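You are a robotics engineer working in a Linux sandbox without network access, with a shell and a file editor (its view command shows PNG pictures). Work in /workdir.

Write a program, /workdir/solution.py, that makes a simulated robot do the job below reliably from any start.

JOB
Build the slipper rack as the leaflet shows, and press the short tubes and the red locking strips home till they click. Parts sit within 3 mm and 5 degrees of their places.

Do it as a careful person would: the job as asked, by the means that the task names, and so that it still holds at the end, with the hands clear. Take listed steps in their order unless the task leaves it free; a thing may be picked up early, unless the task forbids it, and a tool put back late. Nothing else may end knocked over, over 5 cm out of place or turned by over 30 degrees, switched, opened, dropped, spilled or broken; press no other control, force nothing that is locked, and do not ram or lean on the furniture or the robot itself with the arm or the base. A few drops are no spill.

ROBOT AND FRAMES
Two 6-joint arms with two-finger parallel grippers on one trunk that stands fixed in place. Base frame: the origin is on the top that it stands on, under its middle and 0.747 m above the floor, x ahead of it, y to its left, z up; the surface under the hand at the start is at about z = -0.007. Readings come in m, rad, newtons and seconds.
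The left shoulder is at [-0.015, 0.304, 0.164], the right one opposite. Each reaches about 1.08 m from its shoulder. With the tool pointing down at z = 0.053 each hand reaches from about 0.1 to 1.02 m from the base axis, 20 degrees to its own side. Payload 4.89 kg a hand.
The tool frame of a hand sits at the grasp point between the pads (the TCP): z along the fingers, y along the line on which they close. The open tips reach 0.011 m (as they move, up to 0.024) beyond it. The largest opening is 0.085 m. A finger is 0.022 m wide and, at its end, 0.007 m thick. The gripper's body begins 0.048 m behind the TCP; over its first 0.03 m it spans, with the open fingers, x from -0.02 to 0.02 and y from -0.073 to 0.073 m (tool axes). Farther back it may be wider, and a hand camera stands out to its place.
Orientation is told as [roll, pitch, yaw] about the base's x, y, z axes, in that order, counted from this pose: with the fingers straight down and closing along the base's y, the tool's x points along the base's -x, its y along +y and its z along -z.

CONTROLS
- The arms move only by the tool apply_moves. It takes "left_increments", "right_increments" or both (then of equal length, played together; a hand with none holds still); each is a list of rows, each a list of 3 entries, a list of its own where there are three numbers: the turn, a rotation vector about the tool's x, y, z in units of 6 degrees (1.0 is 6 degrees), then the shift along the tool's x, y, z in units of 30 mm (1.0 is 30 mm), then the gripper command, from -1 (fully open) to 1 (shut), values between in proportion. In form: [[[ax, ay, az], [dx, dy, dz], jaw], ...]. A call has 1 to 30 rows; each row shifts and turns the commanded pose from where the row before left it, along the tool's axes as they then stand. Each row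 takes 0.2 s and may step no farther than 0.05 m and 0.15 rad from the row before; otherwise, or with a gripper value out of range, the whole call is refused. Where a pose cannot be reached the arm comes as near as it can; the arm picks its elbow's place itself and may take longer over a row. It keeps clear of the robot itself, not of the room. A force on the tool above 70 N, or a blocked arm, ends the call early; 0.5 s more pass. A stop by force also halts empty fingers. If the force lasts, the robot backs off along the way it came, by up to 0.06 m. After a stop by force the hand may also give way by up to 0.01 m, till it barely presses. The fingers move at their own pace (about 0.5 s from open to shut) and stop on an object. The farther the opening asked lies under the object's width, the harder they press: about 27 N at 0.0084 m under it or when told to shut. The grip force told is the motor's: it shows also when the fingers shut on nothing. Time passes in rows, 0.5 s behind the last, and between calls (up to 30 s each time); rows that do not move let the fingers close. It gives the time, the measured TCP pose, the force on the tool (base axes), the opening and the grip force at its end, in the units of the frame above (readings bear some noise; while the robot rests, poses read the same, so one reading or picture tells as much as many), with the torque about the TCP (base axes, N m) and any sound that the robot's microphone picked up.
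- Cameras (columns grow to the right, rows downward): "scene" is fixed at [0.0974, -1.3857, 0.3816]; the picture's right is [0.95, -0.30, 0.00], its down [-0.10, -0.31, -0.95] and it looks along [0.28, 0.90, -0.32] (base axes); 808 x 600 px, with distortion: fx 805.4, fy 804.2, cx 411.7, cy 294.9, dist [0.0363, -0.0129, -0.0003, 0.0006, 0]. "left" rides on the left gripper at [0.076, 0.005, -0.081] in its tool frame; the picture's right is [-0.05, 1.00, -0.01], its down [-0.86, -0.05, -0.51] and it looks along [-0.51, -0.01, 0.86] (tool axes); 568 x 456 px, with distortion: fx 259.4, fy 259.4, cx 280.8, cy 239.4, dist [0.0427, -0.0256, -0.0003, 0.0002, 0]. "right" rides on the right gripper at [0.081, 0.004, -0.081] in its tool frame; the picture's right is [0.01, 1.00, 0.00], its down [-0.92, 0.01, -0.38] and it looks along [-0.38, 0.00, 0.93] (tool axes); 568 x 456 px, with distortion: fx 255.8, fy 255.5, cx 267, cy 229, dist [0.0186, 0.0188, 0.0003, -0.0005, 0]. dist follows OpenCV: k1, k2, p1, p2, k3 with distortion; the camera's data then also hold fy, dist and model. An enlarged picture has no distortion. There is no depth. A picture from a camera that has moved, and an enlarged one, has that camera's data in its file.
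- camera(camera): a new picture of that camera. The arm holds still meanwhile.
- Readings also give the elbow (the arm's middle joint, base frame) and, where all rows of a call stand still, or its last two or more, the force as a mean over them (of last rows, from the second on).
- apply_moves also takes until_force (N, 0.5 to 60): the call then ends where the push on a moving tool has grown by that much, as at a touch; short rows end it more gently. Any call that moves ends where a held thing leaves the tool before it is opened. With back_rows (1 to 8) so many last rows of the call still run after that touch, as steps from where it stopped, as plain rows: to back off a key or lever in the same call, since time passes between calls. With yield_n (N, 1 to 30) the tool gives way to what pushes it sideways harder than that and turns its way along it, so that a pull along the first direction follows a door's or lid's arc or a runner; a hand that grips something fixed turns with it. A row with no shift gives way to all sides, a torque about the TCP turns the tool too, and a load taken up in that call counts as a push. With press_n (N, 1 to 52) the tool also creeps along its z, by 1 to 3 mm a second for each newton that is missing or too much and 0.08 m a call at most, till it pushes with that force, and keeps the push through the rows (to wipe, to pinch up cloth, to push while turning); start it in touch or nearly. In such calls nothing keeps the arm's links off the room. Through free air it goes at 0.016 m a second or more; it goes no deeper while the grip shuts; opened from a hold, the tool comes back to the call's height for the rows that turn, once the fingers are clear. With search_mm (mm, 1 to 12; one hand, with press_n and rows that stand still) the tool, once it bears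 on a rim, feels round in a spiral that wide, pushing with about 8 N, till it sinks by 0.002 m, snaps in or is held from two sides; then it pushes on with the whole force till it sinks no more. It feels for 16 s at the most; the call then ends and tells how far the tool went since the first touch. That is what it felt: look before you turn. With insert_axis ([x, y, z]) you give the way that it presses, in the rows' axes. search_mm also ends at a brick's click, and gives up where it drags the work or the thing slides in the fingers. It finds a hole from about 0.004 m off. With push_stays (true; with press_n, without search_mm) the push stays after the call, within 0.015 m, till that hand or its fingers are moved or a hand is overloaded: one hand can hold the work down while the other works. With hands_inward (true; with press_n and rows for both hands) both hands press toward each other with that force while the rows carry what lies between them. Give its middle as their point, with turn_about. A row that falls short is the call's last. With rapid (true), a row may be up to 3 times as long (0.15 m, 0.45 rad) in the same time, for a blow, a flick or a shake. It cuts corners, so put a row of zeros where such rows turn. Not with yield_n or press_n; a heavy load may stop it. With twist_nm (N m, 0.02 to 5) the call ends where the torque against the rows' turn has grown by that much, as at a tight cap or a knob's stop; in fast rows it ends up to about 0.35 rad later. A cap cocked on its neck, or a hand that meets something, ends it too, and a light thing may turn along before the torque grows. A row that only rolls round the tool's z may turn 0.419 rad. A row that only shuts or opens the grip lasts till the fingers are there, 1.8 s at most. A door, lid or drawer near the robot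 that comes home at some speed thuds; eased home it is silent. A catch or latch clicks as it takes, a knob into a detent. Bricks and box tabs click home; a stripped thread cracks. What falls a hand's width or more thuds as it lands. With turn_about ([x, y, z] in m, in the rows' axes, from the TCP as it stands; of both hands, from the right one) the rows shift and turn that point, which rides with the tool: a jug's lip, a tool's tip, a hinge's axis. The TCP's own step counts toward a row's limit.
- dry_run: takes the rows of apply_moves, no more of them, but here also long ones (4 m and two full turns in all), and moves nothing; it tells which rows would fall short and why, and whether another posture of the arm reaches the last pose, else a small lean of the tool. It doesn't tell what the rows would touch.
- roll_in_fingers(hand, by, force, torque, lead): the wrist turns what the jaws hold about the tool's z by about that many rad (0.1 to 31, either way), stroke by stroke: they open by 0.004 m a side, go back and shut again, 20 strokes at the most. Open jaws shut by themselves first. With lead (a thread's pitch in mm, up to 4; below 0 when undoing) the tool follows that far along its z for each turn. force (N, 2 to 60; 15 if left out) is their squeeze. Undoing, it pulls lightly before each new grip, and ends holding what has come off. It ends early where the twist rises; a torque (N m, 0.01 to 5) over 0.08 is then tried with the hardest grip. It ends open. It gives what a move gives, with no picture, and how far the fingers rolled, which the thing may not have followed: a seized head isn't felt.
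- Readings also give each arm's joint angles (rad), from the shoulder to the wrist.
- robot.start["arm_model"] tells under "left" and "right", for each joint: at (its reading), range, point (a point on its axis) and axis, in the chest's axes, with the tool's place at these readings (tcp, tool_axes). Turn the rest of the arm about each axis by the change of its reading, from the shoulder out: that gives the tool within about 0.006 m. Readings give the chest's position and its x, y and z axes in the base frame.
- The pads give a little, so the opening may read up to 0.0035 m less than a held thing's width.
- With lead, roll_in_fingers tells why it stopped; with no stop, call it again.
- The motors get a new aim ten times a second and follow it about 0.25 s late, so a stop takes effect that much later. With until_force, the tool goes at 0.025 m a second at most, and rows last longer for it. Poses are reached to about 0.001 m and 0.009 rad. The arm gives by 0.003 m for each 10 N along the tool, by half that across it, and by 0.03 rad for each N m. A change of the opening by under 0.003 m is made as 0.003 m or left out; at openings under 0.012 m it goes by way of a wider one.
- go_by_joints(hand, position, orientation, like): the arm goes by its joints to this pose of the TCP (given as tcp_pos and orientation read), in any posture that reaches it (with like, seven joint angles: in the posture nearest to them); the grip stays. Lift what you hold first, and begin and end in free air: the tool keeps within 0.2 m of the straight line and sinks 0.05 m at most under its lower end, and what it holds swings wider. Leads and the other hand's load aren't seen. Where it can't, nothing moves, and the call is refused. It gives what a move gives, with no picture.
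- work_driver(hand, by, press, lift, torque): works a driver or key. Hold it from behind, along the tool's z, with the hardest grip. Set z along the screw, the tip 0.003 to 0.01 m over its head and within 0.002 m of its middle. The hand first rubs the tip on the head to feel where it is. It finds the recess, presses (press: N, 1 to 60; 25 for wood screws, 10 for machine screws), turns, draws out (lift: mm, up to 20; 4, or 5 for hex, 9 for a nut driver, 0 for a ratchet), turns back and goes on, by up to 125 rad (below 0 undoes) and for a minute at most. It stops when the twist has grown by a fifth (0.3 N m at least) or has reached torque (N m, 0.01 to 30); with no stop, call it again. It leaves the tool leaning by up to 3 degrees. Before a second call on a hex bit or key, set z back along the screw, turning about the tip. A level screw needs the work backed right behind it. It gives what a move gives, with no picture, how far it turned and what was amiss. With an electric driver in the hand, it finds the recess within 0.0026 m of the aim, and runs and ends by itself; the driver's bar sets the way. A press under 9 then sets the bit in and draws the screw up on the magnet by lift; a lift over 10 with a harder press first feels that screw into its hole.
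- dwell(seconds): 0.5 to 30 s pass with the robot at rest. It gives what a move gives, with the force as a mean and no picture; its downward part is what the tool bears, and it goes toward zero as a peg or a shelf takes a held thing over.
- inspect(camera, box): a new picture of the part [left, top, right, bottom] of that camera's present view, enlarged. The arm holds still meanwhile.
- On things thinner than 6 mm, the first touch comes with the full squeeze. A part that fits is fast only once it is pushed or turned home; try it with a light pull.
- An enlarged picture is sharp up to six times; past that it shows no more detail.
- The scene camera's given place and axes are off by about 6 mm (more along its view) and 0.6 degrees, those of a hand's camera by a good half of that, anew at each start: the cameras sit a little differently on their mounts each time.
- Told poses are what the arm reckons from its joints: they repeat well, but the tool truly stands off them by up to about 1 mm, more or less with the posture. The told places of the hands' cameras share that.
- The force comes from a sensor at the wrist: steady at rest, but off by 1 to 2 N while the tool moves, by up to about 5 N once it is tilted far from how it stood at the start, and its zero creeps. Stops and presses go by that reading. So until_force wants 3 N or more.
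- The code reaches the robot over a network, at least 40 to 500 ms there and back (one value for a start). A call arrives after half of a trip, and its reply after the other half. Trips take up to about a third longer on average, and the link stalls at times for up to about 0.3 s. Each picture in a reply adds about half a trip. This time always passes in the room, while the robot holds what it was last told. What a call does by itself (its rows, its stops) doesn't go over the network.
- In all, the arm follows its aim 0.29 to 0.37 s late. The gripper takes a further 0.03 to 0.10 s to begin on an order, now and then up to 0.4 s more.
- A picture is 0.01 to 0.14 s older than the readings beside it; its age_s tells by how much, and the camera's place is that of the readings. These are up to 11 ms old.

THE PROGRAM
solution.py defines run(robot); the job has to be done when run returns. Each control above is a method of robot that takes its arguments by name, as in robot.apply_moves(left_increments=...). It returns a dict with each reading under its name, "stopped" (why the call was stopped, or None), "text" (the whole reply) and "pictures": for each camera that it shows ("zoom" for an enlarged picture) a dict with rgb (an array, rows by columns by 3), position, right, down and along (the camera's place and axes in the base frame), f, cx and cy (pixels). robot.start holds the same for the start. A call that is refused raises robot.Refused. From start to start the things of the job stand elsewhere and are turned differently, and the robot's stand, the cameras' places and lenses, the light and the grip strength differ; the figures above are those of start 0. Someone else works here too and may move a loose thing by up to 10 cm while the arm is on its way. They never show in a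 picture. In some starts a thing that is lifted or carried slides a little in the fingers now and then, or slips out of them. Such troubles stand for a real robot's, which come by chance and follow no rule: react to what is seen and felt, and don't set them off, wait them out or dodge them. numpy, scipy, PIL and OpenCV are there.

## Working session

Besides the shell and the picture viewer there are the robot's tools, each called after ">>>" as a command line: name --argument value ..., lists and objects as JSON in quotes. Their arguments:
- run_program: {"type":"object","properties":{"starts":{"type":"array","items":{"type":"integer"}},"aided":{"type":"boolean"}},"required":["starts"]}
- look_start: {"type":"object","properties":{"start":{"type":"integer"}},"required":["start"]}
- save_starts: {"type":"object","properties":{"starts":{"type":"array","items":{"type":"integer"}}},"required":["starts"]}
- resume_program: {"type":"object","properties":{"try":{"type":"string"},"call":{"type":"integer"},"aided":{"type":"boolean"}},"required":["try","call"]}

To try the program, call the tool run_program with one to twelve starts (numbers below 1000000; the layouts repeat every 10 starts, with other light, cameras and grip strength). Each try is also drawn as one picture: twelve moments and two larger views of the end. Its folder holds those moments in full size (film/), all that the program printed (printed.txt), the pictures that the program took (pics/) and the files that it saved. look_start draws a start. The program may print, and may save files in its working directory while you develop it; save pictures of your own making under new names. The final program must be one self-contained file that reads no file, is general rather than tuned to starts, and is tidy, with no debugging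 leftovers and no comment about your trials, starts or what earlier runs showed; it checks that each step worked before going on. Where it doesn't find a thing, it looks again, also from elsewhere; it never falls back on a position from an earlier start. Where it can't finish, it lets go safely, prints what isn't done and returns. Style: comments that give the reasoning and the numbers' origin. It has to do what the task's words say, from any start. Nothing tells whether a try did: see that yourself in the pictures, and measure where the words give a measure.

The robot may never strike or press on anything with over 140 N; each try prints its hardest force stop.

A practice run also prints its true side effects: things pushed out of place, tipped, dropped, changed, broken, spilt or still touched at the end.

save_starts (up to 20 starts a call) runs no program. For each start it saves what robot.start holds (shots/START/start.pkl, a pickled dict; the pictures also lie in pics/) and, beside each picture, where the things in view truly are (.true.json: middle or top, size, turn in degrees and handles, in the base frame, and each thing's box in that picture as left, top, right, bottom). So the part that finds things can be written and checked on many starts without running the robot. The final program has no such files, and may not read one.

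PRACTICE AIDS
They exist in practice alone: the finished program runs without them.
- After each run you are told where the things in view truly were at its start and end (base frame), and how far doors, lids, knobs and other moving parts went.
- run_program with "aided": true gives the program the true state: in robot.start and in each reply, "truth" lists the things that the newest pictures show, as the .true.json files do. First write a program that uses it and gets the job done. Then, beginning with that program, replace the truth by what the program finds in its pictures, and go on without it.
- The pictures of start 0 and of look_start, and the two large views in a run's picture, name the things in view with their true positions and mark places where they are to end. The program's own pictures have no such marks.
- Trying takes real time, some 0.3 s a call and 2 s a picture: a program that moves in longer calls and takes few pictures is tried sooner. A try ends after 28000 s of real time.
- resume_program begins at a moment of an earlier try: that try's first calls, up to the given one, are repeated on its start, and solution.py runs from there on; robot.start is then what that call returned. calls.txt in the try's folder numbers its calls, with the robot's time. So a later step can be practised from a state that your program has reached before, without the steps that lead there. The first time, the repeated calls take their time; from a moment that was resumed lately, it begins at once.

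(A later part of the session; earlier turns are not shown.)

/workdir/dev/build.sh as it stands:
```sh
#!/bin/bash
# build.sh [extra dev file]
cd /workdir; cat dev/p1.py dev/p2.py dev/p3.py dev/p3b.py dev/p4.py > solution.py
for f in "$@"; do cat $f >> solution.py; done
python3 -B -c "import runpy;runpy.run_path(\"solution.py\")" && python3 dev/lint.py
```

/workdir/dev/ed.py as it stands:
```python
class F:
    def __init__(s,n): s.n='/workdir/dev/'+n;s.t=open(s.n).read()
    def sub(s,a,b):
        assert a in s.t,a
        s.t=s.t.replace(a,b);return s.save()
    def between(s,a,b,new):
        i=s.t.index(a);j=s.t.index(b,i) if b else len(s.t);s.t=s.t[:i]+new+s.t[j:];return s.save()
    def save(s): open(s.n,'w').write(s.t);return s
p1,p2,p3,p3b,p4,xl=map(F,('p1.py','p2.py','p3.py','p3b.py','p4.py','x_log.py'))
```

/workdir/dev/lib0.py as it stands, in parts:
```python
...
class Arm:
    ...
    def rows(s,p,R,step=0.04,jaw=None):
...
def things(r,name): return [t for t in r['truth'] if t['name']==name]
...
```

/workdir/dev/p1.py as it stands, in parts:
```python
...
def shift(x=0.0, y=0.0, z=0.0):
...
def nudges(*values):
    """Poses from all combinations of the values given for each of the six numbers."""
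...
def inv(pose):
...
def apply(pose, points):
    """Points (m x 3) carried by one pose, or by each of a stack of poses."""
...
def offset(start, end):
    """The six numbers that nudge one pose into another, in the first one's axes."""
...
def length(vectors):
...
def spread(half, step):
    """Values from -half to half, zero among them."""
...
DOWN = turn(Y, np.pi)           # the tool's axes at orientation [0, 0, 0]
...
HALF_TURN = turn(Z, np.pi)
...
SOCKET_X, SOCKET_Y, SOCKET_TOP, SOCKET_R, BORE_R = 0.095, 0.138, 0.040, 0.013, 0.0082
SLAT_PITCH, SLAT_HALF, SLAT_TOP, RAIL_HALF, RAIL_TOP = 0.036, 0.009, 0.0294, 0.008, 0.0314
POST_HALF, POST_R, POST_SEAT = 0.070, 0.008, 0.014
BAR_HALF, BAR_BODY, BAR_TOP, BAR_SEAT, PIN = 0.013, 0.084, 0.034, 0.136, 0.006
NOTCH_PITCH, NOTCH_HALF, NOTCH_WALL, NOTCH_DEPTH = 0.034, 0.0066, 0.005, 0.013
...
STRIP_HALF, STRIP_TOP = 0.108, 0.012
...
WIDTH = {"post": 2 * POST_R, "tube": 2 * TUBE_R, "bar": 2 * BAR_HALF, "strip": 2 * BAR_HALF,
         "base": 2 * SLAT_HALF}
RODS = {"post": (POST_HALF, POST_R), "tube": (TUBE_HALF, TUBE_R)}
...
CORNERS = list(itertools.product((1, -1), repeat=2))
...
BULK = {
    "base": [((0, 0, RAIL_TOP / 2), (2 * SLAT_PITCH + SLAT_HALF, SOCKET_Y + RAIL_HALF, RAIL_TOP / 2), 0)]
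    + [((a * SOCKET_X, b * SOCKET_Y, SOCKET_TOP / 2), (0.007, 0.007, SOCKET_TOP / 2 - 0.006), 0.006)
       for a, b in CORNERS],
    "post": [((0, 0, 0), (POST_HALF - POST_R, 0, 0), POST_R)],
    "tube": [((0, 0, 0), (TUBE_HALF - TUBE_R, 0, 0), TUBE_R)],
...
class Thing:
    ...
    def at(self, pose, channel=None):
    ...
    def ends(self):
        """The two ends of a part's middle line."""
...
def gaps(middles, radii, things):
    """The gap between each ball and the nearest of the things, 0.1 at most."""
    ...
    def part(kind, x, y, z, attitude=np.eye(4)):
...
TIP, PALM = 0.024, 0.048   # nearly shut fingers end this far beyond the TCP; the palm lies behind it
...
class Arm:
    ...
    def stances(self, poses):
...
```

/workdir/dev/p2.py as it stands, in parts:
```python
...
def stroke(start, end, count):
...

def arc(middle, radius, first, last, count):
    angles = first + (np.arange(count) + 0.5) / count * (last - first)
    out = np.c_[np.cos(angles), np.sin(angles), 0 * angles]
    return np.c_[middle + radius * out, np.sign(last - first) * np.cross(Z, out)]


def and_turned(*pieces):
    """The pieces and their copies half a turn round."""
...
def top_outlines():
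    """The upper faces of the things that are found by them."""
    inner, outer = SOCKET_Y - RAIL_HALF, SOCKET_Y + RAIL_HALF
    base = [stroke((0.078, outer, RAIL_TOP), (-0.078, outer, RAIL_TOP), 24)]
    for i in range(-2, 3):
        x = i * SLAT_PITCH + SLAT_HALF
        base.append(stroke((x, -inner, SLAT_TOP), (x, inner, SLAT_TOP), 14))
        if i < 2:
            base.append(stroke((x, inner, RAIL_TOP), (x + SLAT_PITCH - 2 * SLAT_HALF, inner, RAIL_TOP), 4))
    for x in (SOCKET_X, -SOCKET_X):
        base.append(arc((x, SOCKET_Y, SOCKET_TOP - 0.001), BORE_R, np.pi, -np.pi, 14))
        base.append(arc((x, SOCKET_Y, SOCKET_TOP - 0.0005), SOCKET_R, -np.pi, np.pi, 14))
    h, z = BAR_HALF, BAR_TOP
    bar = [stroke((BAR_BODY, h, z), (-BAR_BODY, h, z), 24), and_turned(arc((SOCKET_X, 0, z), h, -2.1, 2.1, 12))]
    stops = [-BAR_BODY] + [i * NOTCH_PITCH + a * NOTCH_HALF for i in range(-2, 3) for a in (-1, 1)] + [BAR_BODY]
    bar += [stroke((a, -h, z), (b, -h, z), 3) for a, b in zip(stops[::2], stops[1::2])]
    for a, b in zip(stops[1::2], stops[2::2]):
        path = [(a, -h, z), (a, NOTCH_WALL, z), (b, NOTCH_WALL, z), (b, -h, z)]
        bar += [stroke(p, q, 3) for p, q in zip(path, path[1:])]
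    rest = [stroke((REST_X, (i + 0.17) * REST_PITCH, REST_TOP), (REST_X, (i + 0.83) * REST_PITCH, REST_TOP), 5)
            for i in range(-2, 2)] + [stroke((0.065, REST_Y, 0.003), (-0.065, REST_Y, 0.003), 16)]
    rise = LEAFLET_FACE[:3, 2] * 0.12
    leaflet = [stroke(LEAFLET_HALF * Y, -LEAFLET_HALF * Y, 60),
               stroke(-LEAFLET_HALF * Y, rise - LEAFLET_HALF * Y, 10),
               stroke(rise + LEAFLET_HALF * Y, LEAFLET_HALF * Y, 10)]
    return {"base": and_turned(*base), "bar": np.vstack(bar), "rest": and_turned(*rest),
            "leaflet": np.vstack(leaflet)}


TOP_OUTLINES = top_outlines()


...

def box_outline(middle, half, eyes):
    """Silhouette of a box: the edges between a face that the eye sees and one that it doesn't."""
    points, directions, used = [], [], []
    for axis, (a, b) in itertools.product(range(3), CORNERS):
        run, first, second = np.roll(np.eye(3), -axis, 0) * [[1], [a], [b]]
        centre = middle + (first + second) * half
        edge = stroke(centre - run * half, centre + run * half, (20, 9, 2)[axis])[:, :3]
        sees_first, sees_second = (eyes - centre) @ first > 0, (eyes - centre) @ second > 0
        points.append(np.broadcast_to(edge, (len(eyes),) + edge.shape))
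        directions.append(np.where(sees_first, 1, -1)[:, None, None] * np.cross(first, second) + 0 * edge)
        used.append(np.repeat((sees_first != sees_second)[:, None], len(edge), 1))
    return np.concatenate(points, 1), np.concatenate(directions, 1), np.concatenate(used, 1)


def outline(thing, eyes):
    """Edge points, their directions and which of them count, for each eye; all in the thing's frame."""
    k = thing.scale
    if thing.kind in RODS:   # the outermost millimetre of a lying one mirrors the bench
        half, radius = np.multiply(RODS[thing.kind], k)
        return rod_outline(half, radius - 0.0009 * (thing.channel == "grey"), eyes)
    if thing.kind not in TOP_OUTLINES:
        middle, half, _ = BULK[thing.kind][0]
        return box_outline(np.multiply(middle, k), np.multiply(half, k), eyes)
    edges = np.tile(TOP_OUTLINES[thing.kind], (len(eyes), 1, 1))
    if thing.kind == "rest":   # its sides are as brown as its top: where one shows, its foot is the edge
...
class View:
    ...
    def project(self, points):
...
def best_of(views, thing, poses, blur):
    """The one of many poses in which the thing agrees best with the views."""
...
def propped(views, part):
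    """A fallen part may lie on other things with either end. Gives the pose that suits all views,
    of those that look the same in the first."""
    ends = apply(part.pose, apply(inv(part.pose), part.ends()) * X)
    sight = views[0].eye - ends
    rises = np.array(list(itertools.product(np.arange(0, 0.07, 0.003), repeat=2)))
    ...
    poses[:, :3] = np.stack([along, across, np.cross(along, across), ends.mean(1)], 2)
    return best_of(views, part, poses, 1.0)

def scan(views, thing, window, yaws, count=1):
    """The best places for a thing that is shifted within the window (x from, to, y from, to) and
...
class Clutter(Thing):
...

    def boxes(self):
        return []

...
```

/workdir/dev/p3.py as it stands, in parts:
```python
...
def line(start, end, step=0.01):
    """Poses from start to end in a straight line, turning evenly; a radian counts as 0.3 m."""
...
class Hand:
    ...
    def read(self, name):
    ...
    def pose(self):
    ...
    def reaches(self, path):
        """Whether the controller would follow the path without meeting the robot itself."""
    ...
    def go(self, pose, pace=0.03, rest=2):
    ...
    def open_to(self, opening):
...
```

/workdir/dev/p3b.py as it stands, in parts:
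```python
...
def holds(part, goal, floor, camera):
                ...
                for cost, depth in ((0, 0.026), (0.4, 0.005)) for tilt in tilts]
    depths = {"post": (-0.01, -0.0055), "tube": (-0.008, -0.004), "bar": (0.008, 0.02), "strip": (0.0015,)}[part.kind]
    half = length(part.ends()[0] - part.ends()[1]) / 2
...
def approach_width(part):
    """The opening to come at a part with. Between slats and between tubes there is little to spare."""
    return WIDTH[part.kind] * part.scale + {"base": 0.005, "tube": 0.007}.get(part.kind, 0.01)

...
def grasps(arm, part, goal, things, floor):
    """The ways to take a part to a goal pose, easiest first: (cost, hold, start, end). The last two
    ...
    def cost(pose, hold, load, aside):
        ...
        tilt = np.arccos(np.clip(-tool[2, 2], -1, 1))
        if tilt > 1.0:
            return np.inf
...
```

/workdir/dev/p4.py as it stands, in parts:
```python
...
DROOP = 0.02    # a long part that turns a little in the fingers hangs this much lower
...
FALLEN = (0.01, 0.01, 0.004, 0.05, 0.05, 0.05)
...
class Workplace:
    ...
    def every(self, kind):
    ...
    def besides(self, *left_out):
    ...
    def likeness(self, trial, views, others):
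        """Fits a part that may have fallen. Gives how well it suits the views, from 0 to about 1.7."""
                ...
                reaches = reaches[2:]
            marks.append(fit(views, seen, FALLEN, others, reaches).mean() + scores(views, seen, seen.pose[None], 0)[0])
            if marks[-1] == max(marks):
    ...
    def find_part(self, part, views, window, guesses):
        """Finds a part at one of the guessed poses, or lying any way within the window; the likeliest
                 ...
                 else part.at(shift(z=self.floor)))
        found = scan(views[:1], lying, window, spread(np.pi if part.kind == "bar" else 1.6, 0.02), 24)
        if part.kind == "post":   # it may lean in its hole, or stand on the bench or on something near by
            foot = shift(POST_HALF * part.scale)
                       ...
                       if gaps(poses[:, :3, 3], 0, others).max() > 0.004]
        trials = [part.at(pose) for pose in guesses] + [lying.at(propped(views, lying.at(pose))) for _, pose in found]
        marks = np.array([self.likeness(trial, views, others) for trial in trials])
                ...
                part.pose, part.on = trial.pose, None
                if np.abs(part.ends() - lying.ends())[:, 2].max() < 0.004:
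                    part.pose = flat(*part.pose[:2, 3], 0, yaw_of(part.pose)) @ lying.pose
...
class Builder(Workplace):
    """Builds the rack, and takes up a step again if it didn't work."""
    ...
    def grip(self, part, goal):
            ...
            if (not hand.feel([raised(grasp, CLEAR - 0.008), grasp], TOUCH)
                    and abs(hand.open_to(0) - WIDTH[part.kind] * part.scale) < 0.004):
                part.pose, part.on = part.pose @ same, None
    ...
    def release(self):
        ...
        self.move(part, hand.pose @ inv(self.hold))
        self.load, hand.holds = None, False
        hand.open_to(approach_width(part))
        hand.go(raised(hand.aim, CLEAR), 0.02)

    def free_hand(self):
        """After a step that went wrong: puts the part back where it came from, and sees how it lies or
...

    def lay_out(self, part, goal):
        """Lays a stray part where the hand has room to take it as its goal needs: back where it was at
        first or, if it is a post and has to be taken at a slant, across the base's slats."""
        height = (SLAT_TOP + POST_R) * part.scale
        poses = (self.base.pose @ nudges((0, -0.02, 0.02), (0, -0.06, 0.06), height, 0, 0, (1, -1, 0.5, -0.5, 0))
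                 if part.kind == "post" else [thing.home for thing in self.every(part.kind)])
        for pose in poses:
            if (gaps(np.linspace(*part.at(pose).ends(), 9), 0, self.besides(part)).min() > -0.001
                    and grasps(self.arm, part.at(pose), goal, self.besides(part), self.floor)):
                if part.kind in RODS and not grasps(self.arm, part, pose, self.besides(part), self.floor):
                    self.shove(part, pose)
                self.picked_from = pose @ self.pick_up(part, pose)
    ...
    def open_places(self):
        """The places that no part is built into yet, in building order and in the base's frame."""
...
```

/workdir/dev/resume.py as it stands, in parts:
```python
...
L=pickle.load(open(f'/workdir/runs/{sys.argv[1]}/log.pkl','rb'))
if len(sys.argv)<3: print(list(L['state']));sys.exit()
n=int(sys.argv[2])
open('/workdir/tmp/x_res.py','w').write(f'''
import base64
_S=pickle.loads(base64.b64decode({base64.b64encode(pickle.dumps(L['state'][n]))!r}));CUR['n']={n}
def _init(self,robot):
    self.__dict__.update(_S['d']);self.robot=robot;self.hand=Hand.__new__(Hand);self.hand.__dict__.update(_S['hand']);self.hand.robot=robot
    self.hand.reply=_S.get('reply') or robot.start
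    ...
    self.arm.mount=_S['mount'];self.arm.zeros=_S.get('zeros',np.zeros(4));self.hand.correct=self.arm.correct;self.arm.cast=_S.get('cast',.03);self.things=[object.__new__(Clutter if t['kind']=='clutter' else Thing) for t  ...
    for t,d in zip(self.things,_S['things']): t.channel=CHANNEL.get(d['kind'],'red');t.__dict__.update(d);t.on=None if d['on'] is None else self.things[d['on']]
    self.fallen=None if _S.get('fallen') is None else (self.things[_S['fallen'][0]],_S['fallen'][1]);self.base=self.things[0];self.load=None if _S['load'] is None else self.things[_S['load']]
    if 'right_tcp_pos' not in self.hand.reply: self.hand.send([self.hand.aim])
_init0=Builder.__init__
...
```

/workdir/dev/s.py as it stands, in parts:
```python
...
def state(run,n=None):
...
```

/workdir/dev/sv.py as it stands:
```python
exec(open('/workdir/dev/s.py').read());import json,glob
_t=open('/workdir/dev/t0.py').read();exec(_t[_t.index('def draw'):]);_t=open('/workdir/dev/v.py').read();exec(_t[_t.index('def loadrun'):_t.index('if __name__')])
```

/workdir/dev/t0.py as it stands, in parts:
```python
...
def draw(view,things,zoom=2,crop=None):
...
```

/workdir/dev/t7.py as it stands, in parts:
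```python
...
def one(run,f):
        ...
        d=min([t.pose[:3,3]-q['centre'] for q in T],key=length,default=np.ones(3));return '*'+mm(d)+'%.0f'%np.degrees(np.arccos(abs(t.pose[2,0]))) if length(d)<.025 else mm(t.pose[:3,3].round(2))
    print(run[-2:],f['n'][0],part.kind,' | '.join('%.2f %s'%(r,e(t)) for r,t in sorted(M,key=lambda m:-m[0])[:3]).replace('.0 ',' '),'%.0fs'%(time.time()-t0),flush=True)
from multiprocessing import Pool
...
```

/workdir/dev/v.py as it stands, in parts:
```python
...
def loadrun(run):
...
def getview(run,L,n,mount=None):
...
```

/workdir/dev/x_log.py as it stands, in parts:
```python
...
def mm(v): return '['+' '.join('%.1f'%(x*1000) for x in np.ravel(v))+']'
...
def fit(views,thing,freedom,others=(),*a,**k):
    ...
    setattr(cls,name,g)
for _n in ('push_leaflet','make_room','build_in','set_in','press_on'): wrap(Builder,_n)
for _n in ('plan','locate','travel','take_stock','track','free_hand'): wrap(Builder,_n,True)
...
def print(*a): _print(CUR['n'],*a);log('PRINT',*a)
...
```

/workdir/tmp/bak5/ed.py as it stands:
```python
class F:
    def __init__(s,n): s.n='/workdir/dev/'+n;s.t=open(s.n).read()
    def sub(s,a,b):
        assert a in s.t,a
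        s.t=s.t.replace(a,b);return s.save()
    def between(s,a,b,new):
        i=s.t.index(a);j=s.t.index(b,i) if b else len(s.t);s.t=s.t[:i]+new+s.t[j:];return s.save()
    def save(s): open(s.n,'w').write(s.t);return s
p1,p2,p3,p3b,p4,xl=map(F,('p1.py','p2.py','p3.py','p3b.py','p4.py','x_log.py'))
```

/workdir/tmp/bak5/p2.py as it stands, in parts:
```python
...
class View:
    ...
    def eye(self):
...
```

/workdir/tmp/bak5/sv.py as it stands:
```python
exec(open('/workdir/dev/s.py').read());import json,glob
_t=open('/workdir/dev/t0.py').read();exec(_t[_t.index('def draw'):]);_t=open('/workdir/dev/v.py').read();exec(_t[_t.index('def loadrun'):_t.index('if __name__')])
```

```bash
cd /workdir && cat > tmp/e.py <<'E'
exec(open('/workdir/dev/ed.py').read())
p1.sub('''    def boxes(self):
''','''    def roll(self):
        """By how many quarter turns a bar has tumbled about its length: -1 to 2."""
        quarters = round(np.arctan2(self.pose[2, 1], self.pose[2, 2]) / (np.pi / 2))
        return (quarters + 1) % 4 - 1 if self.kind == "bar" else 0

    def rolls(self, angles):
        """Turns about a bar's middle line."""
        middle = shift(z=BAR_TOP / 2 * self.scale)
        return middle @ nudges(0, 0, 0, angles, 0, 0) @ inv(middle)

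    def width(self):
        """Between the faces that the fingers take it by."""
        return (BAR_TOP if self.roll() % 2 else WIDTH[self.kind]) * self.scale

    def boxes(self):
''')
p2.sub('''def arc(''','''def strokes(corners, count):
    return np.vstack([stroke(start, end, count) for start, end in zip(corners, corners[1:])])


def arc(''')
p2.sub('''    for a, b in zip(stops[1::2], stops[2::2]):
        path = [(a, -h, z), (a, NOTCH_WALL, z), (b, NOTCH_WALL, z), (b, -h, z)]
        bar += [stroke(p, q, 3) for p, q in zip(path, path[1:])]
''','''    bar += [strokes([(a, -h, z), (a, NOTCH_WALL, z), (b, NOTCH_WALL, z), (b, -h, z)], 3)
            for a, b in zip(stops[1::2], stops[2::2])]
''')
p2.sub('''TOP_OUTLINES = top_outlines()
''','''def bar_marks():
    """Bores, pins and notches tell how a bar has tumbled. Gives their edges, and the way that each faces."""

    def step(x, y, half, rise):
        return strokes([(x + a * half, y, BAR_TOP + b * rise) for a, b in ((1, 0), (1, 1), (-1, 1), (-1, 0))], 2)

    marks = [(arc((x, 0, 0), BORE_R, -np.pi, np.pi, 14), -Z) for x in (SOCKET_X, -SOCKET_X)]
    marks += [(step(a * SOCKET_X, 0, b * PIN / 2, PIN), Z - 0.2 * b * Y) for a, b in CORNERS]
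    marks += [(step(i * NOTCH_PITCH, -BAR_HALF, NOTCH_HALF, -NOTCH_DEPTH), -Y) for i in range(-2, 3)]
    return np.vstack([np.c_[edges, np.tile(facing, (len(edges), 1))] for edges, facing in marks])


TOP_OUTLINES, BAR_MARKS = top_outlines(), bar_marks()
''').sub("Z - 0.2 * b * Y)","-b * Y)")
p2.sub('''    if thing.kind not in TOP_OUTLINES:
        middle, half, _ = BULK[thing.kind][0]
        return box_outline(np.multiply(middle, k), np.multiply(half, k), eyes)
''','''    if thing.kind not in TOP_OUTLINES or thing.roll():
        middle, half, rounding = BULK[thing.kind][0]
        box = box_outline(np.multiply(middle, k), np.add(half, rounding) * k, eyes)
        points, directions, facing = np.split(np.tile(BAR_MARKS, (len(eyes), 1, 1)), 3, 2)
        marks = points * k, directions, ((eyes[:, None] - points * k) * facing).sum(2) > 0.04
        return [np.concatenate(pair, 1) for pair in zip(box, marks)] if thing.roll() else box
''')
p2.sub('''    ends = apply(part.pose, apply(inv(part.pose), part.ends()) * X)
''','''    ends = part.ends()
''').sub("return best_of(views, part, poses, 1.0)","return best_of(views, part, poses @ inv(poses[0]) @ part.pose, 1.0)")
p3b.sub("return WIDTH[part.kind] * part.scale +","return part.width() +")
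p3b.sub('''    depths = {''','''    if part.roll():   # by its upper 9 mm only, so that the lower finger can be drawn out from under it
        upper_face = part.rolls(-part.roll() * np.pi / 2)[0] @ shift(z=(BAR_TOP + BAR_HALF) * k - part.width() / 2)
        return [(6 * abs(along), upper_face @ flip @ shift(along * k, 0, TIP - 0.009) @ DOWN)
                for flip in (np.eye(4), HALF_TURN) for along in spread(0.068, 0.017)]
    depths = {''')
p4.sub("abs(hand.open_to(0) - WIDTH[part.kind] * part.scale)","abs(hand.open_to(0) - part.width())")
p4.sub('''            marks.append(fit(views''','''            if trial.roll():
                for reach in reaches[:2]:
                    poses = seen.pose @ np.array([shift(), HALF_TURN])[:, None] @ seen.rolls(spread(np.pi, np.pi / 20))
                    seen.pose = best_of(views, trial, poses[poses[..., 2, 2] < 0.5], 0)
                    fit(views, seen, FALLEN, others, [reach] * 2)
            marks.append(fit(views''')
p4.sub('''        found = scan(views[:1], lying, window, spread(np.pi if part.kind == "bar" else 1.6, 0.02), 24)
''','''        ways = part.rolls((0, np.pi / 2, np.pi) if part.kind == "bar" else 0)
        found = [lying.at(pose) for way in ways for _, pose in scan(
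            views[:1], lying.at(lying.pose @ way), window, spread(np.pi if part.kind == "bar" else 1.6, 0.02),
            24 // len(ways))]
''').sub("[lying.at(propped(views, lying.at(pose))) for _, pose in found]","[trial.at(propped(views, trial)) for trial in found]")
p4.sub("if np.abs(part.ends() - lying.ends())[:, 2].max() < 0.004:","if np.abs(part.ends() - lying.ends())[:, 2].max() < 0.004 and not part.roll():")
p4.sub('''        self.load, hand.holds = None, False
        hand.open_to(approach_width(part))
''','''        self.load, hand.holds = None, False
        hand.open_to(approach_width(part.at(DOWN @ inv(self.hold))))
        if abs(hand.aim[2, 1]) > 0.7:   # one finger is under the part
            hand.go(hand.aim @ shift(z=-0.025), 0.005)
''')
p4.between('''    def lay_out(''','''        for pose in poses:''','''    def lay_out(self, part, goal):
        """Lays a stray part where the hand has room to take it as its goal needs: back where it was at
        first or, if the hand has to be at a slant, up on the base's slats."""
        k, poses = part.scale, [thing.home for thing in self.every(part.kind)]
        if part.kind == "post":
            poses = self.base.pose @ nudges((0, -0.02, 0.02), (0, -0.06, 0.06), (SLAT_TOP + POST_R) * k, 0, 0,
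                                            (1, -1, 0.5, -0.5, 0))
        elif part.roll():   # a bar that is set on its edge, turned by over 0.92 rad, tips onto the next face
            poses = (self.base.pose @ nudges(0, np.array([0.09, 0.075, -0.09]) * k, SLAT_TOP * k + 0.01, 0, 0, (0, np.pi))
                     @ part.rolls(part.roll() * np.pi / 2 - 1.04 * np.sign(part.roll())))
''')
p4.sub('''            if (gaps(np.linspace(*part.at(pose).ends(), 9), 0, self.besides(part)).min() > -0.001
                    and grasps(self.arm, part.at(pose), goal, self.besides(part), self.floor)):
                if part.kind in RODS and not grasps(self.arm, part, pose, self.besides(part), self.floor):
''','''            laid, others = part.at(pose), self.besides(part)
            if (gaps(np.linspace(*laid.ends(), 9), 0, others).min() > -0.001
                    and grasps(self.arm, *((part, pose) if part.roll() else (laid, goal)), others, self.floor)):
                if part.kind in RODS and not grasps(self.arm, part, pose, others, self.floor):
''')
p3b.sub("if tilt > 1.0:","if tilt > 1.05:")
E
python3 tmp/e.py; dev/build.sh dev/x_log.py; sed -i "s/    print(run\[-2:\]/    if part.kind=='bar':\n        r,t=max(M,key=lambda m:m[0]);print('   roll',np.degrees(np.arctan2(t.pose[2,1],t.pose[2,2])).round(),mm(t.ends().mean(0)),t.pose[:3,2].round(2))\n    print(run[-2:]/" dev/t7.py; python3 dev/t7.py bar 032_start66 029_start106 027_start43 2>&1 | cut -c1-150
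```

```text
NO ATTR {'CELL', 'TOP', 'append'}
lines 1665 long [1488]
   roll 86.0 [381.2 -567.9 25.1] [ 0.59 -0.8   0.06]
66 349 bar 1.27 *[-7.5 13.3 -8.0]75 | 1.22 *[-7.2 10 -4.8]77 | 0.92 *[-21.8 3.7 -2.5]77 6s
   roll 77.0 [304.1 -376.9 61.3] [0.97 0.02 0.23]
66 361 bar 0.67 [290 -380 60.0] | 0.61 [320 -310 40.0] | 0.59 [330 -460 40.0] 7s
   roll 86.0 [378.8 -569.4 26.7] [ 0.59 -0.8   0.07]
66 385 bar 1.28 *[-10 11.8 -6.5]77 | 1.27 *[-10 12.2 -6.1]77 | 1.27 *[-10 12.2 -6.1]77 7s
   roll -19.0 [230.4 -818.6 46.4] [-0.08  0.32  0.95]
66 373 bar 0.39 [230 -820 30.0] | 0.36 [230 -850 80.0] | 0.34 [50 -980 30.0] 7s
   roll 69.0 [373.1 -576.0 33.8] [ 0.6  -0.72  0.35]
66 397 bar 1.07 *[-15.7 3.9 -4.0]78 | 1.05 *[-16.8 3.4 -3.8]77 | 0.96 *[-24.9 -1.4 -1.2]77 7s
   roll 84.0 [338.4 -598.8 39.6] [ 0.6 -0.8  0.1]
66 409 bar 0.79 [330 -590 40.0] | 0.45 [270 -450 20.0] | 0.43 [-10 -640 30.0] 7s
   roll 95.0 [372.8 -118.9 3.7] [-0.19 -0.98 -0.09]
66 421 bar 0.92 [380 -100 10.0] | 0.78 [340 -100 20.0] | 0.67 [330 -120 10.0] 7s
   roll 0.0 [337.6 -667.1 12.0] [-0. -0.  1.]
06 141 bar 1.82 *[-0.4 -0 -19.5]90 | 1.03 *[-0.1 -0.1 12.8]90 | 0.63 [440 -530 30.0] 7s
   roll 1.0 [334.4 -667.2 11.8] [-0.   -0.01  1.  ]
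06 173 bar 1.81 *[-0.6 -0 -19.7]90 | 1.81 *[-0.6 -0 -19.7]90 | 0.99 *[-1.7 -0.5 13.5]89 7s
   roll -1.0 [227.5 -661.9 6.0] [-0.    0.01  1.  ]
43 313 bar 1.81 [230 -660 -10.0] | 1.81 [230 -660 -10.0] | 0.92 [230 -660 20.0] 7s
   roll -0.0 [187.6 -715.6 6.1] [0. 0. 1.]
43 365 bar 1.81 *[-0.4 -0.7 -19.2]90 | 1.81 *[-0.4 -0.7 -19.2]90 | 0.82 *[-3.5 -0.4 13.0]87 7s
```

```bash
cd /workdir && cat > tmp/b1.py <<'E'
exec(open('/workdir/dev/sv.py').read())
run='032_start66';L=loadrun(run);f=[f for f in L['finds'] if f['n'][0]==int(sys.argv[1])][0]
B=state(run,f['state']);V=[getview(run,L,n) for n in f['n']];part=B.things[f['part']];M=[]
print([t for t in f['truth'] if t['name']=='side bar'])
def lk(t,v,o): r=Builder.likeness(B,t,v,o);M.append((r,t));return r
B.likeness=lk;B.views_round=lambda *a:[];B.find_part(part,V,f['window'],f['guesses'])
r,t=max(M,key=lambda m:m[0]);rows=[];print(r,mm(t.ends().mean(0)),t.pose[:3,2])
for th in ([],[t]):
    ims=[]
    for v in V:
        im=draw(v,th,3.);c=(v.project(t.ends().mean(0))*3).astype(int);ims.append(cv2.getRectSubPix(im,(600,480),tuple(map(float,c))))
    rows.append(np.hstack(ims))
cv2.imwrite('/workdir/tmp/a.png',np.vstack(rows))
E
python3 tmp/b1.py 349
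```

```text
[{'name': 'side bar', 'centre': [0.324, -0.605, 0.015], 'size': [0.025, 0.209, 0.039], 'yaw': -89.0, 'tilt': 0, 'foot_top_z': [-0.005, 0.034]}, {'name': 'side bar', 'centre': [0.379, -0.568, 0.032], 'size': [0.025, 0.209, 0.039], 'yaw': -89.0, 'tilt': 108, 'foot_top_z': [-0.009, 0.073]}]
1.2746544740798964 [381.2 -567.9 25.1] [ 0.593 -0.803  0.062]
```

View /workdir/tmp/a.png

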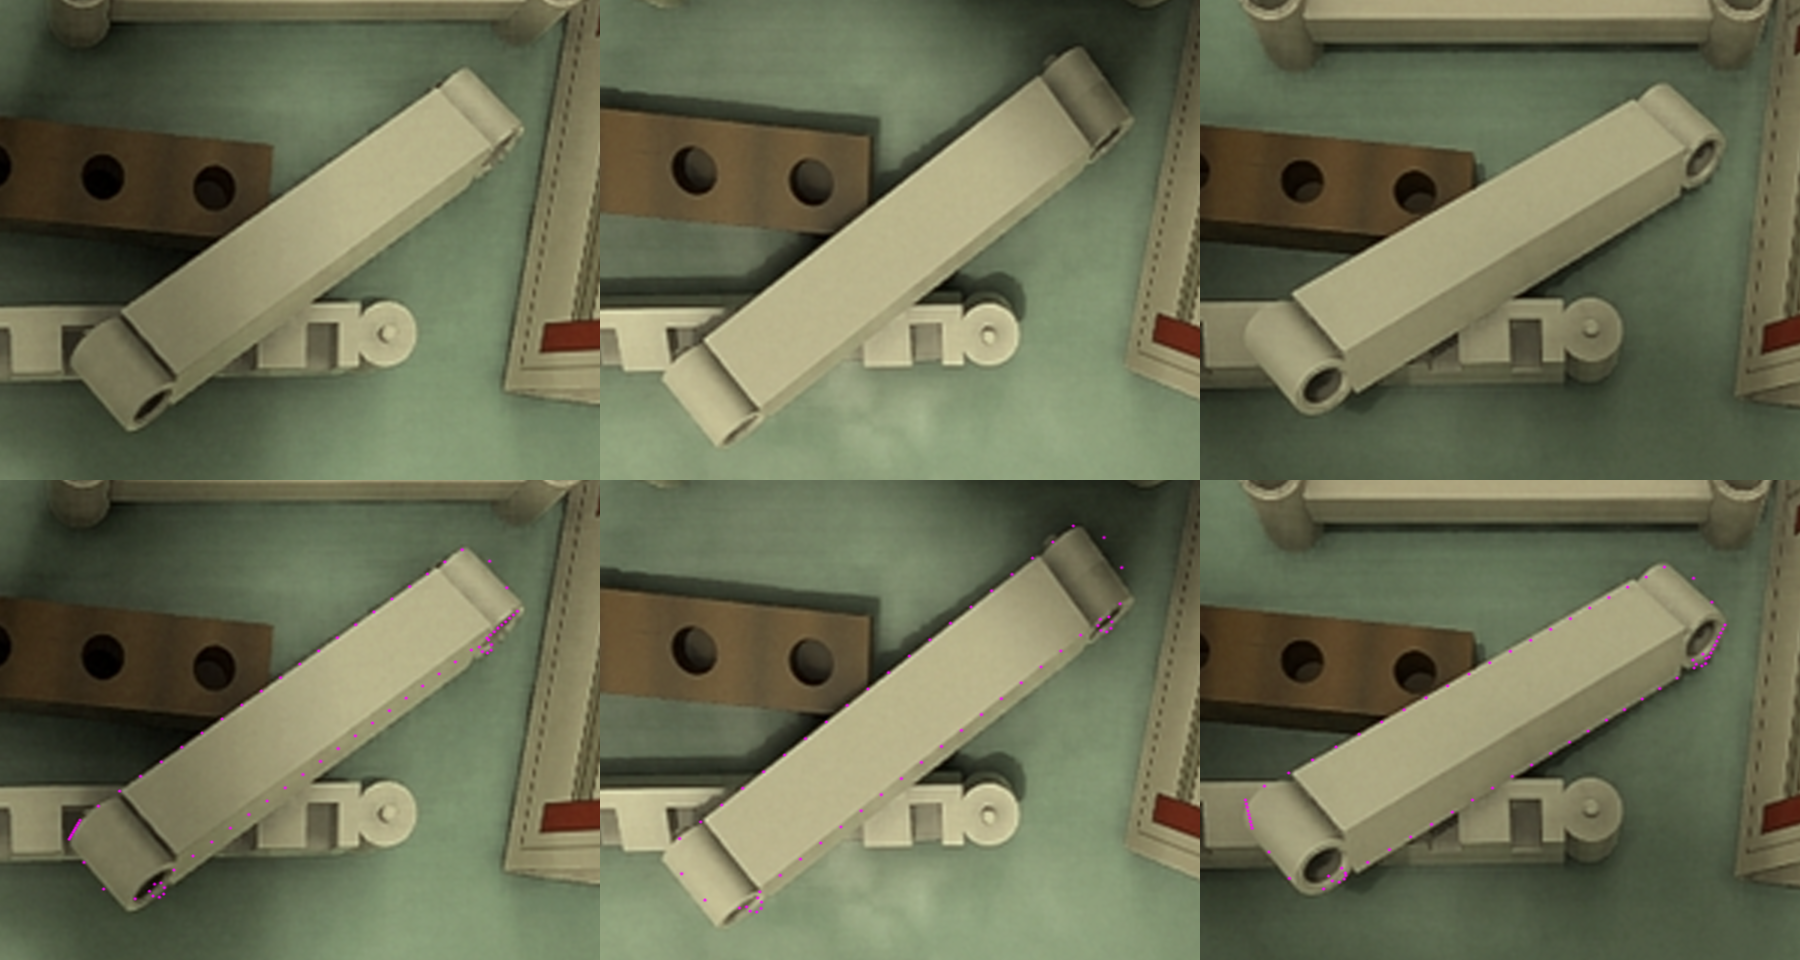

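```bash
cd /workdir && cat > tmp/e.py <<'E'
exec(open('/workdir/dev/ed.py').read())
p4.between('''            if trial.roll():''','''            marks.append(fit(views''','')
p4.between('''        ways = part.rolls((0''','''        if part.kind == "post":   # it may lean''','''        found = scan(views[:1], lying, window, spread(np.pi if part.kind == "bar" else 1.6, 0.02), 24)
        if part.kind == "bar":   # it may have tumbled
            rolls = part.rolls(np.arange(16) * np.pi / 8)
            for _, pose in scan(views[:1], part.at(lying.pose @ rolls[4]), window, spread(1.6, 0.02), 5):
                pose = propped(views, part.at(pose))
                guesses = [*guesses, *pose @ rolls, *pose @ HALF_TURN @ rolls]
''')
p4.sub("[trial.at(propped(views, trial)) for trial in found]","[lying.at(propped(views, lying.at(pose))) for _, pose in found]")
p2.between('def bar_marks','TOP_OUTLINES, BAR','''def bar_marks():
    """Round ends, bores, pins and notches tell how a bar has tumbled. Gives their edges, and the way
    that each faces."""

    def step(x, y, half, rise):
        return strokes([(x + a * half, y, BAR_TOP + b * rise) for a, b in ((1, 0), (1, 1), (-1, 1), (-1, 0))], 2)

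    marks = [(and_turned(arc(SOCKET_X * X, BORE_R, -np.pi, np.pi, 14), arc(SOCKET_X * X, BAR_HALF, 2, -2, 6)), -Z),
             (and_turned(arc((SOCKET_X, 0, BAR_TOP), BAR_HALF, -2, 2, 6)), Z)]
    for a, b in CORNERS:
        flank = stroke(*[(a * STRIP_HALF, 0, z) for z in (0, BAR_TOP)[::a * b]], 6)
        marks += [(flank, -b * Y), (step(a * SOCKET_X, 0, b * PIN / 2, PIN), Z - 0.2 * b * Y)]
    marks += [(step(i * NOTCH_PITCH, -BAR_HALF, NOTCH_HALF, -NOTCH_DEPTH), -Y) for i in range(-2, 3)]
    return np.vstack([np.c_[edges, np.tile(facing, (len(edges), 1))] for edges, facing in marks])


''').sub("Z - 0.2 * b * Y)]","Z - 0.4 * b * Y)]")
p2.between('''    if thing.kind not in TOP_OUTLINES or''','''    edges = np.tile(TOP_OUTLINES''','''    if thing.roll():
        body = box_outline(BAR_TOP / 2 * Z * k, np.array([BAR_BODY, BAR_HALF, BAR_TOP / 2]) * k, eyes, (20, 0, 0))
        points, directions, facing = np.split(np.tile(BAR_MARKS, (len(eyes), 1, 1)), 3, 2)
        marks = points * k, directions, ((eyes[:, None] - points * k) * facing).sum(2) > 0.05
        return [np.concatenate(pair, 1) for pair in zip(body, marks)]
    if thing.kind not in TOP_OUTLINES:
        middle, half, _ = BULK[thing.kind][0]
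        return box_outline(np.multiply(middle, k), np.multiply(half, k), eyes, (20, 9, 2))
''')
p2.sub("def box_outline(middle, half, eyes):","def box_outline(middle, half, eyes, counts):").sub("(20, 9, 2)[axis]","counts[axis]")
E
python3 tmp/e.py; for n in 385 397 409 349; do python3 tmp/b1.py $n | tail -1; done;  python3 dev/t7.py bar 032_start66 029_start106 2>&1 | cut -c1-150
```

```text
1.4540337488057555 [381.0 -570.5 32.8] [-0.604  0.718 -0.345]
0.9179099982510885 [369.2 -580.2 39.4] [-0.305  0.651  0.695]
0.6733192138810071 [314.2 -618.0 50.9] [ 0.607 -0.738  0.293]
1.3904467692723101 [380.7 -570.8 32.2] [-0.605  0.728 -0.322]
   roll 109.0 [380.7 -570.8 32.2] [-0.6   0.73 -0.32]
66 349 bar 1.39 *[11.6 -14.8 5.5]77 | 1.25 *[12.1 -14.5 8.0]78 | 1.25 *[-8.2 12.2 -6.4]79 10s
   roll 65.0 [302.8 -377.2 64.0] [0.91 0.02 0.42]
66 361 bar 0.75 [290 -380 60.0] | 0.64 [320 -380 50.0] | 0.63 [320 -310 40.0] 10s
   roll 111.0 [381.0 -570.5 32.8] [-0.6   0.72 -0.35]
66 385 bar 1.45 *[11.9 -14.3 6.5]77 | 1.40 *[12.1 -14.4 6.3]77 | 1.37 *[12.2 -14.6 5.9]77 10s
   roll 71.0 [45.3 -977.9 7.1] [-0.11  0.94  0.32]
66 373 bar 0.45 [50 -990 0.0] | 0.44 [50 -990 10.0] | 0.44 [200 -810 40.0] 10s
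   roll 45.0 [369.2 -580.2 39.4] [-0.31  0.65  0.7 ]
66 397 bar 0.92 *[-4.8 -23 -4.1]81 | 0.81 *[-15.2 5.1 -0.4]82 | 0.77 *[-0.3 -22.6 1.4]83 10s
   roll 72.0 [314.2 -618.0 50.9] [ 0.61 -0.74  0.29]
66 409 bar 0.67 [300 -610 50.0] | 0.64 [300 -600 50.0] | 0.64 [-20 -630 0.0] 10s
   roll 91.0 [373.3 -107.4 4.9] [-0.2  -0.98 -0.01]
66 421 bar 0.80 [380 -90 10.0] | 0.79 [370 -130 20.0] | 0.78 [400 -10 20.0] 10s
   roll 0.0 [337.6 -667.1 12.0] [-0.   -0.01  1.  ]
06 141 bar 1.82 *[-0.4 -0 -19.5]90 | 1.82 *[-0.4 -0 -19.5]90 | 1.82 *[-0.4 2.6 -19.5]90 10s
   roll 1.0 [334.4 -667.2 11.8] [-0.   -0.01  1.  ]
06 173 bar 1.81 *[-0.6 -0.1 -19.7]90 | 1.81 *[-0.6 -0 -19.7]90 | 1.81 *[-0.6 -0 -19.7]90 10s
```

```bash
cd /workdir; dev/build.sh dev/x_log.py; sed -n '/def shove/,/def gauge/p;/def build_in/,/def open_places/p' dev/p4.py; python3 dev/resume.py 032_start66; python3 dev/resume.py 032_start63;  python3 dev/resume.py 032_start60; cat > tmp/b2.py <<'E'
exec(open('/workdir/tmp/b1.py').read())
part.pose=t.pose;goal=B.base.pose@B.open_places()[0].pose
print(part.roll(),len(grasps(B.arm,part,goal,B.besides(part),B.floor)))
def pu(p,pose):
    g=grasps(B.arm,p,pose,B.besides(p),B.floor);c,hold,s,e=g[0];print(len(g),c,hold,s@hold,e@hold,e,B.arm.stances([s@hold,e@hold]),sep='\n');return np.eye(4)
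B.pick_up=pu;B.free_hand=lambda:print('free');B.lay_out(part,goal)
E
python3 tmp/b2.py 349 | tail -n +2
```

```text
NO ATTR {'TOP', 'CELL', 'append'}
lines 1668 long [1491]
    def shove(self, rod, goal):
        """Pushes a rod that lies against something along itself with the shut fingers, till it can be
        taken to the goal."""
        hand, others = self.hand, self.besides(rod)
        half, radius = np.multiply(RODS[rod.kind], rod.scale)
        hand.open_to(0)
        for distance, pose in itertools.product(np.arange(0.03, 0.2, 0.03), (rod.pose, rod.pose @ HALF_TURN)):
            shoved = rod.at(pose @ shift(distance))
            if (gaps(np.linspace(pose[:3, 3], shoved.ends()[1], 20), radius, others).min() < -0.004
                    or not grasps(self.arm, shoved, goal, others, self.floor)):
                continue
            starts = [flat(*(pose @ shift(-half - 0.02, aside))[:3, 3], yaw_of(pose) + yaw) @ DOWN
                      @ shift(z=0.002 - TIP) for aside in (0, 0.007, -0.007) for yaw in np.arange(4) * np.pi / 2]
            path = max((line(raised(start, CLEAR), start) + [shift(*(distance + 0.015) * pose[:3, 0]) @ start]
                        for start in starts), key=lambda path: self.room(path + line(*path[-2:]), rod))
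            if self.room(path + line(*path[-2:]), rod) > 0 and self.travel(path[0]):
                hand.feel(path[-2:], TOUCH)
                hand.go(raised(hand.aim, CLEAR))
                rod.pose = shoved.pose
                return self.locate(rod)

    def lay_out(self, part, goal):
        """Lays a stray part where the hand has room to take it as its goal needs: back where it was at
        first or, if the hand has to be at a slant, up on the base's slats."""
        k, poses = part.scale, [thing.home for thing in self.every(part.kind)]
        if part.kind == "post":
            poses = self.base.pose @ nudges((0, -0.02, 0.02), (0, -0.06, 0.06), (SLAT_TOP + POST_R) * k, 0, 0,
                                            (1, -1, 0.5, -0.5, 0))
        elif part.roll():   # a bar that is set on its edge, turned by over 0.92 rad, tips onto the next face
            poses = (self.base.pose @ nudges(0, np.array([0.09, 0.075, -0.09]) * k, SLAT_TOP * k + 0.01, 0, 0, (0, np.pi))
                     @ part.rolls(part.roll() * np.pi / 2 - 1.04 * np.sign(part.roll())))
        for pose in poses:
            laid, others = part.at(pose), self.besides(part)
            if (gaps(np.linspace(*laid.ends(), 9), 0, others).min() > -0.001
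                    and grasps(self.arm, *((part, pose) if part.roll() else (laid, goal)), others, self.floor)):
                if part.kind in RODS and not grasps(self.arm, part, pose, others, self.floor):
                    self.shove(part, pose)
                self.picked_from = pose @ self.pick_up(part, pose)
                return self.free_hand()

    def gauge(self, part, view):
    def build_in(self, part, slot):
        """Takes a part to its place, told in the base's frame, and presses it home if it has to click."""
        hand, base = self.hand, self.base
        if not hand.clicked:
            if (abs(part.pose[2, 0]) < 0.7 and length(offset(part.home, part.pose)[:3]) > 0.01 and not part.on
                    and not grasps(self.arm, part, base.pose @ slot, self.besides(part), self.floor)):
                self.lay_out(part, base.pose @ slot)
            slot = slot @ self.pick_up(part, base.pose @ slot)
            self.set_in(slot)
            if part.kind == "post":   # the grip passes on 25 to 30 N before it slips
                hand.press()
            self.release()
        if not hand.clicked and part.kind != "post":
            self.check_seat(part, slot)
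        part.pose = base.pose @ slot
        if part.kind in ("post", "strip"):
            top = part.pose[:3, 3] + (POST_HALF if part.kind == "post" else STRIP_TOP) * part.scale * Z
            for along in (0, 0) if part.kind == "post" else (0, SOCKET_X, -SOCKET_X, 0):
                if not hand.clicked:
                    self.press_on(top + along * part.scale * part.pose[:3, 0])
            if not hand.clicked:
                raise Trouble(f"a {part.kind} didn't click")
        part.on, hand.clicked = base, False

    def open_places(self):
[30, 47, 59, 83, 100, 112, 136, 153, 185, 196, 220, 228, 278, 289, 313, 334, 345]
[30, 47, 59, 83, 103, 115, 139, 150, 174, 194, 205, 229, 249]
[30, 42, 53, 77, 97, 109, 133, 154, 166]
1.3904467692723101 [380.7 -570.8 32.2] [-0.605  0.728 -0.322]
1 0
10
2.5594489045442357
[[ 1.    -0.    -0.     0.   ]
 [-0.    -0.    -1.     0.028]
 [ 0.     1.    -0.     0.016]
 [ 0.     0.     0.     1.   ]]
[[-0.796 -0.605  0.023  0.38 ]
 [-0.564  0.728 -0.389 -0.56 ]
 [ 0.218 -0.322 -0.921  0.058]
 [ 0.     0.     0.     1.   ]]
[[ 1.     0.008  0.015  0.382]
 [ 0.017 -0.504 -0.863 -0.226]
 [ 0.001  0.863 -0.505  0.064]
 [ 0.     0.     0.     1.   ]]
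[[ 1.    -0.015  0.008  0.383]
 [ 0.017  0.863 -0.504 -0.242]
 [ 0.001  0.505  0.863  0.036]
 [ 0.     0.     0.     1.   ]]
[[-0.58   0.288  0.117  0.247  1.889 -1.274]
 [ 0.638  0.496  0.022 -0.782  2.35  -2.185]]
free
```

```bash
cd /workdir && cat > tmp/e.py <<'E'
exec(open('/workdir/dev/ed.py').read())
p4.sub('''            poses = (self.base.pose @ nudges(0, np.array([0.09, 0.075, -0.09]) * k, SLAT_TOP * k + 0.01, 0, 0, (0, np.pi))
''','''            poses = (self.base.pose @ nudges(0, (0.09 * k, 0.075 * k, -0.09 * k), SLAT_TOP * k + 0.01, 0, 0, (0, np.pi))
''')
r=F('resume.py')
r.sub("n=int(sys.argv[2])\n","n=int(sys.argv[2])\nfor t,t0 in zip(L['state'][n]['things'],L['state'][min(L['state'])]['things']): t.setdefault('home',t0['pose'])\n")
r.sub("    if 'right_tcp_pos' not in","    globals().get('DROPPED',[]).extend(t for t in self.things if t.on is None and (t.kind in RODS or length(offset(t.home,t.pose))>.02) or self.fallen and t is self.fallen[0] or t is self.load)\n    if 'right_tcp_pos' not in")
r.sub("self.__dict__.update(_S['d']);","self.droop=DROOP;self.__dict__.update(_S['d']);")
F('s.py').sub("t.__dict__.update(d);","t.home=d['pose'];t.__dict__.update(d);")
xl.sub("('push_leaflet','make_room','build_in','set_in','press_on')","('push_leaflet','make_room','build_in','set_in','press_on','shove','lay_out')")
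E
python3 tmp/e.py; python3 dev/resume.py 032_start66 345 dev/x_drop.py
```

```text
NO ATTR {'append', 'CELL', 'TOP'}
lines 1668 long []
```

>>> resume_program --try "032_start66" --call 345 --aided true

```text
start 66: the program ran to its end; ended at 1375 s after 493 calls; force stops 0; side effects: none; picture: runs/037_start66/film.png
truly, at the start (base frame, m): slipper rack base middle [0.307, -0.337, 0.015], turned -96.0 degrees; side bar middle [0.324, -0.601, 0.015], turned -91.0 degrees; side bar middle [0.283, -0.653, 0.015], turned -89.0 degrees; long tube middle [0.382, 0.03, 0.012], turned 169.0 degrees; long tube middle [0.374, -0.01, 0.012], turned 169.0 degrees; long tube middle [0.366, -0.052, 0.012], turned 169.0 degrees; long tube middle [0.359, -0.09, 0.012], turned 169.0 degrees; long tube middle [0.351, -0.13, 0.012], turned 169.0 degrees; short tube middle [0.213, -0.535, 0.068], turned -134.0 degrees; short tube middle [0.257, -0.539, 0.068], turned 93.0 degrees; short tube middle [0.302, -0.543, 0.068], turned -131.0 degrees; short tube middle [0.346, -0.547, 0.068], turned -134.0 degrees; locking strip middle [0.273, -0.71, 0.001], turned -84.0 degrees; locking strip middle [0.23, -0.798, 0.001], turned -78.0 degrees; kitchen roll middle [0.351, -0.953, 0.11], turned 29.0 degrees; tube rest middle [0.366, -0.051, 0.004], turned -101.0 degrees
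truly, at the end (base frame, m): slipper rack base middle [0.383, -0.34, 0.015], turned -89.0 degrees; side bar middle [0.38, -0.206, 0.147], turned -89.0 degrees; side bar middle [0.386, -0.475, 0.147], turned 91.0 degrees; long tube middle [0.318, -0.342, 0.153], turned -89.0 degrees; long tube middle [0.351, -0.34, 0.153], turned -89.0 degrees; long tube middle [0.383, -0.34, 0.154], turned -89.0 degrees; long tube middle [0.416, -0.34, 0.154], turned 91.0 degrees; long tube middle [0.449, -0.338, 0.153], turned 91.0 degrees; short tube middle [0.472, -0.204, 0.077], turned -52.0 degrees; short tube middle [0.478, -0.472, 0.077], turned -33.0 degrees; short tube middle [0.288, -0.209, 0.077], turned 126.0 degrees; short tube middle [0.294, -0.476, 0.077], turned 101.0 degrees; locking strip middle [0.386, -0.475, 0.166], turned -89.0 degrees; locking strip middle [0.38, -0.206, 0.166], turned -89.0 degrees; tube rest middle [0.366, -0.054, 0.004], turned -100.0 degrees; peg middle [0.391, 0.307, 0.007], turned -91.0 degrees
truly, parts that move: brown mailer left lid wing turns from 90 (shut) to 0 (open) degrees: 0 at the start, 0 to 0 on the way, 0 at the end; brown mailer left back ear turns from 90 (shut) to 0 (open) degrees: 0 at the start, 0 to 0 on the way, 0 at the end; brown mailer left inner wall turns from 90 (shut) to 0 (open) degrees: 0 at the start, 0 to 0 on the way, 0 at the end
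456 Trying again: a part slipped out of the fingers.
510 Trying again: a part slipped out of the fingers.
563 Trying again: a part slipped out of the fingers.
618 Trying again: a part slipped out of the fingers.
673 Trying again: a part slipped out of the fingers.
728 Trying again: a part slipped out of the fingers.
788 Trying again: a part slipped out of the fingers.
838 The rack is built.
838 calls 838 real 777s
```

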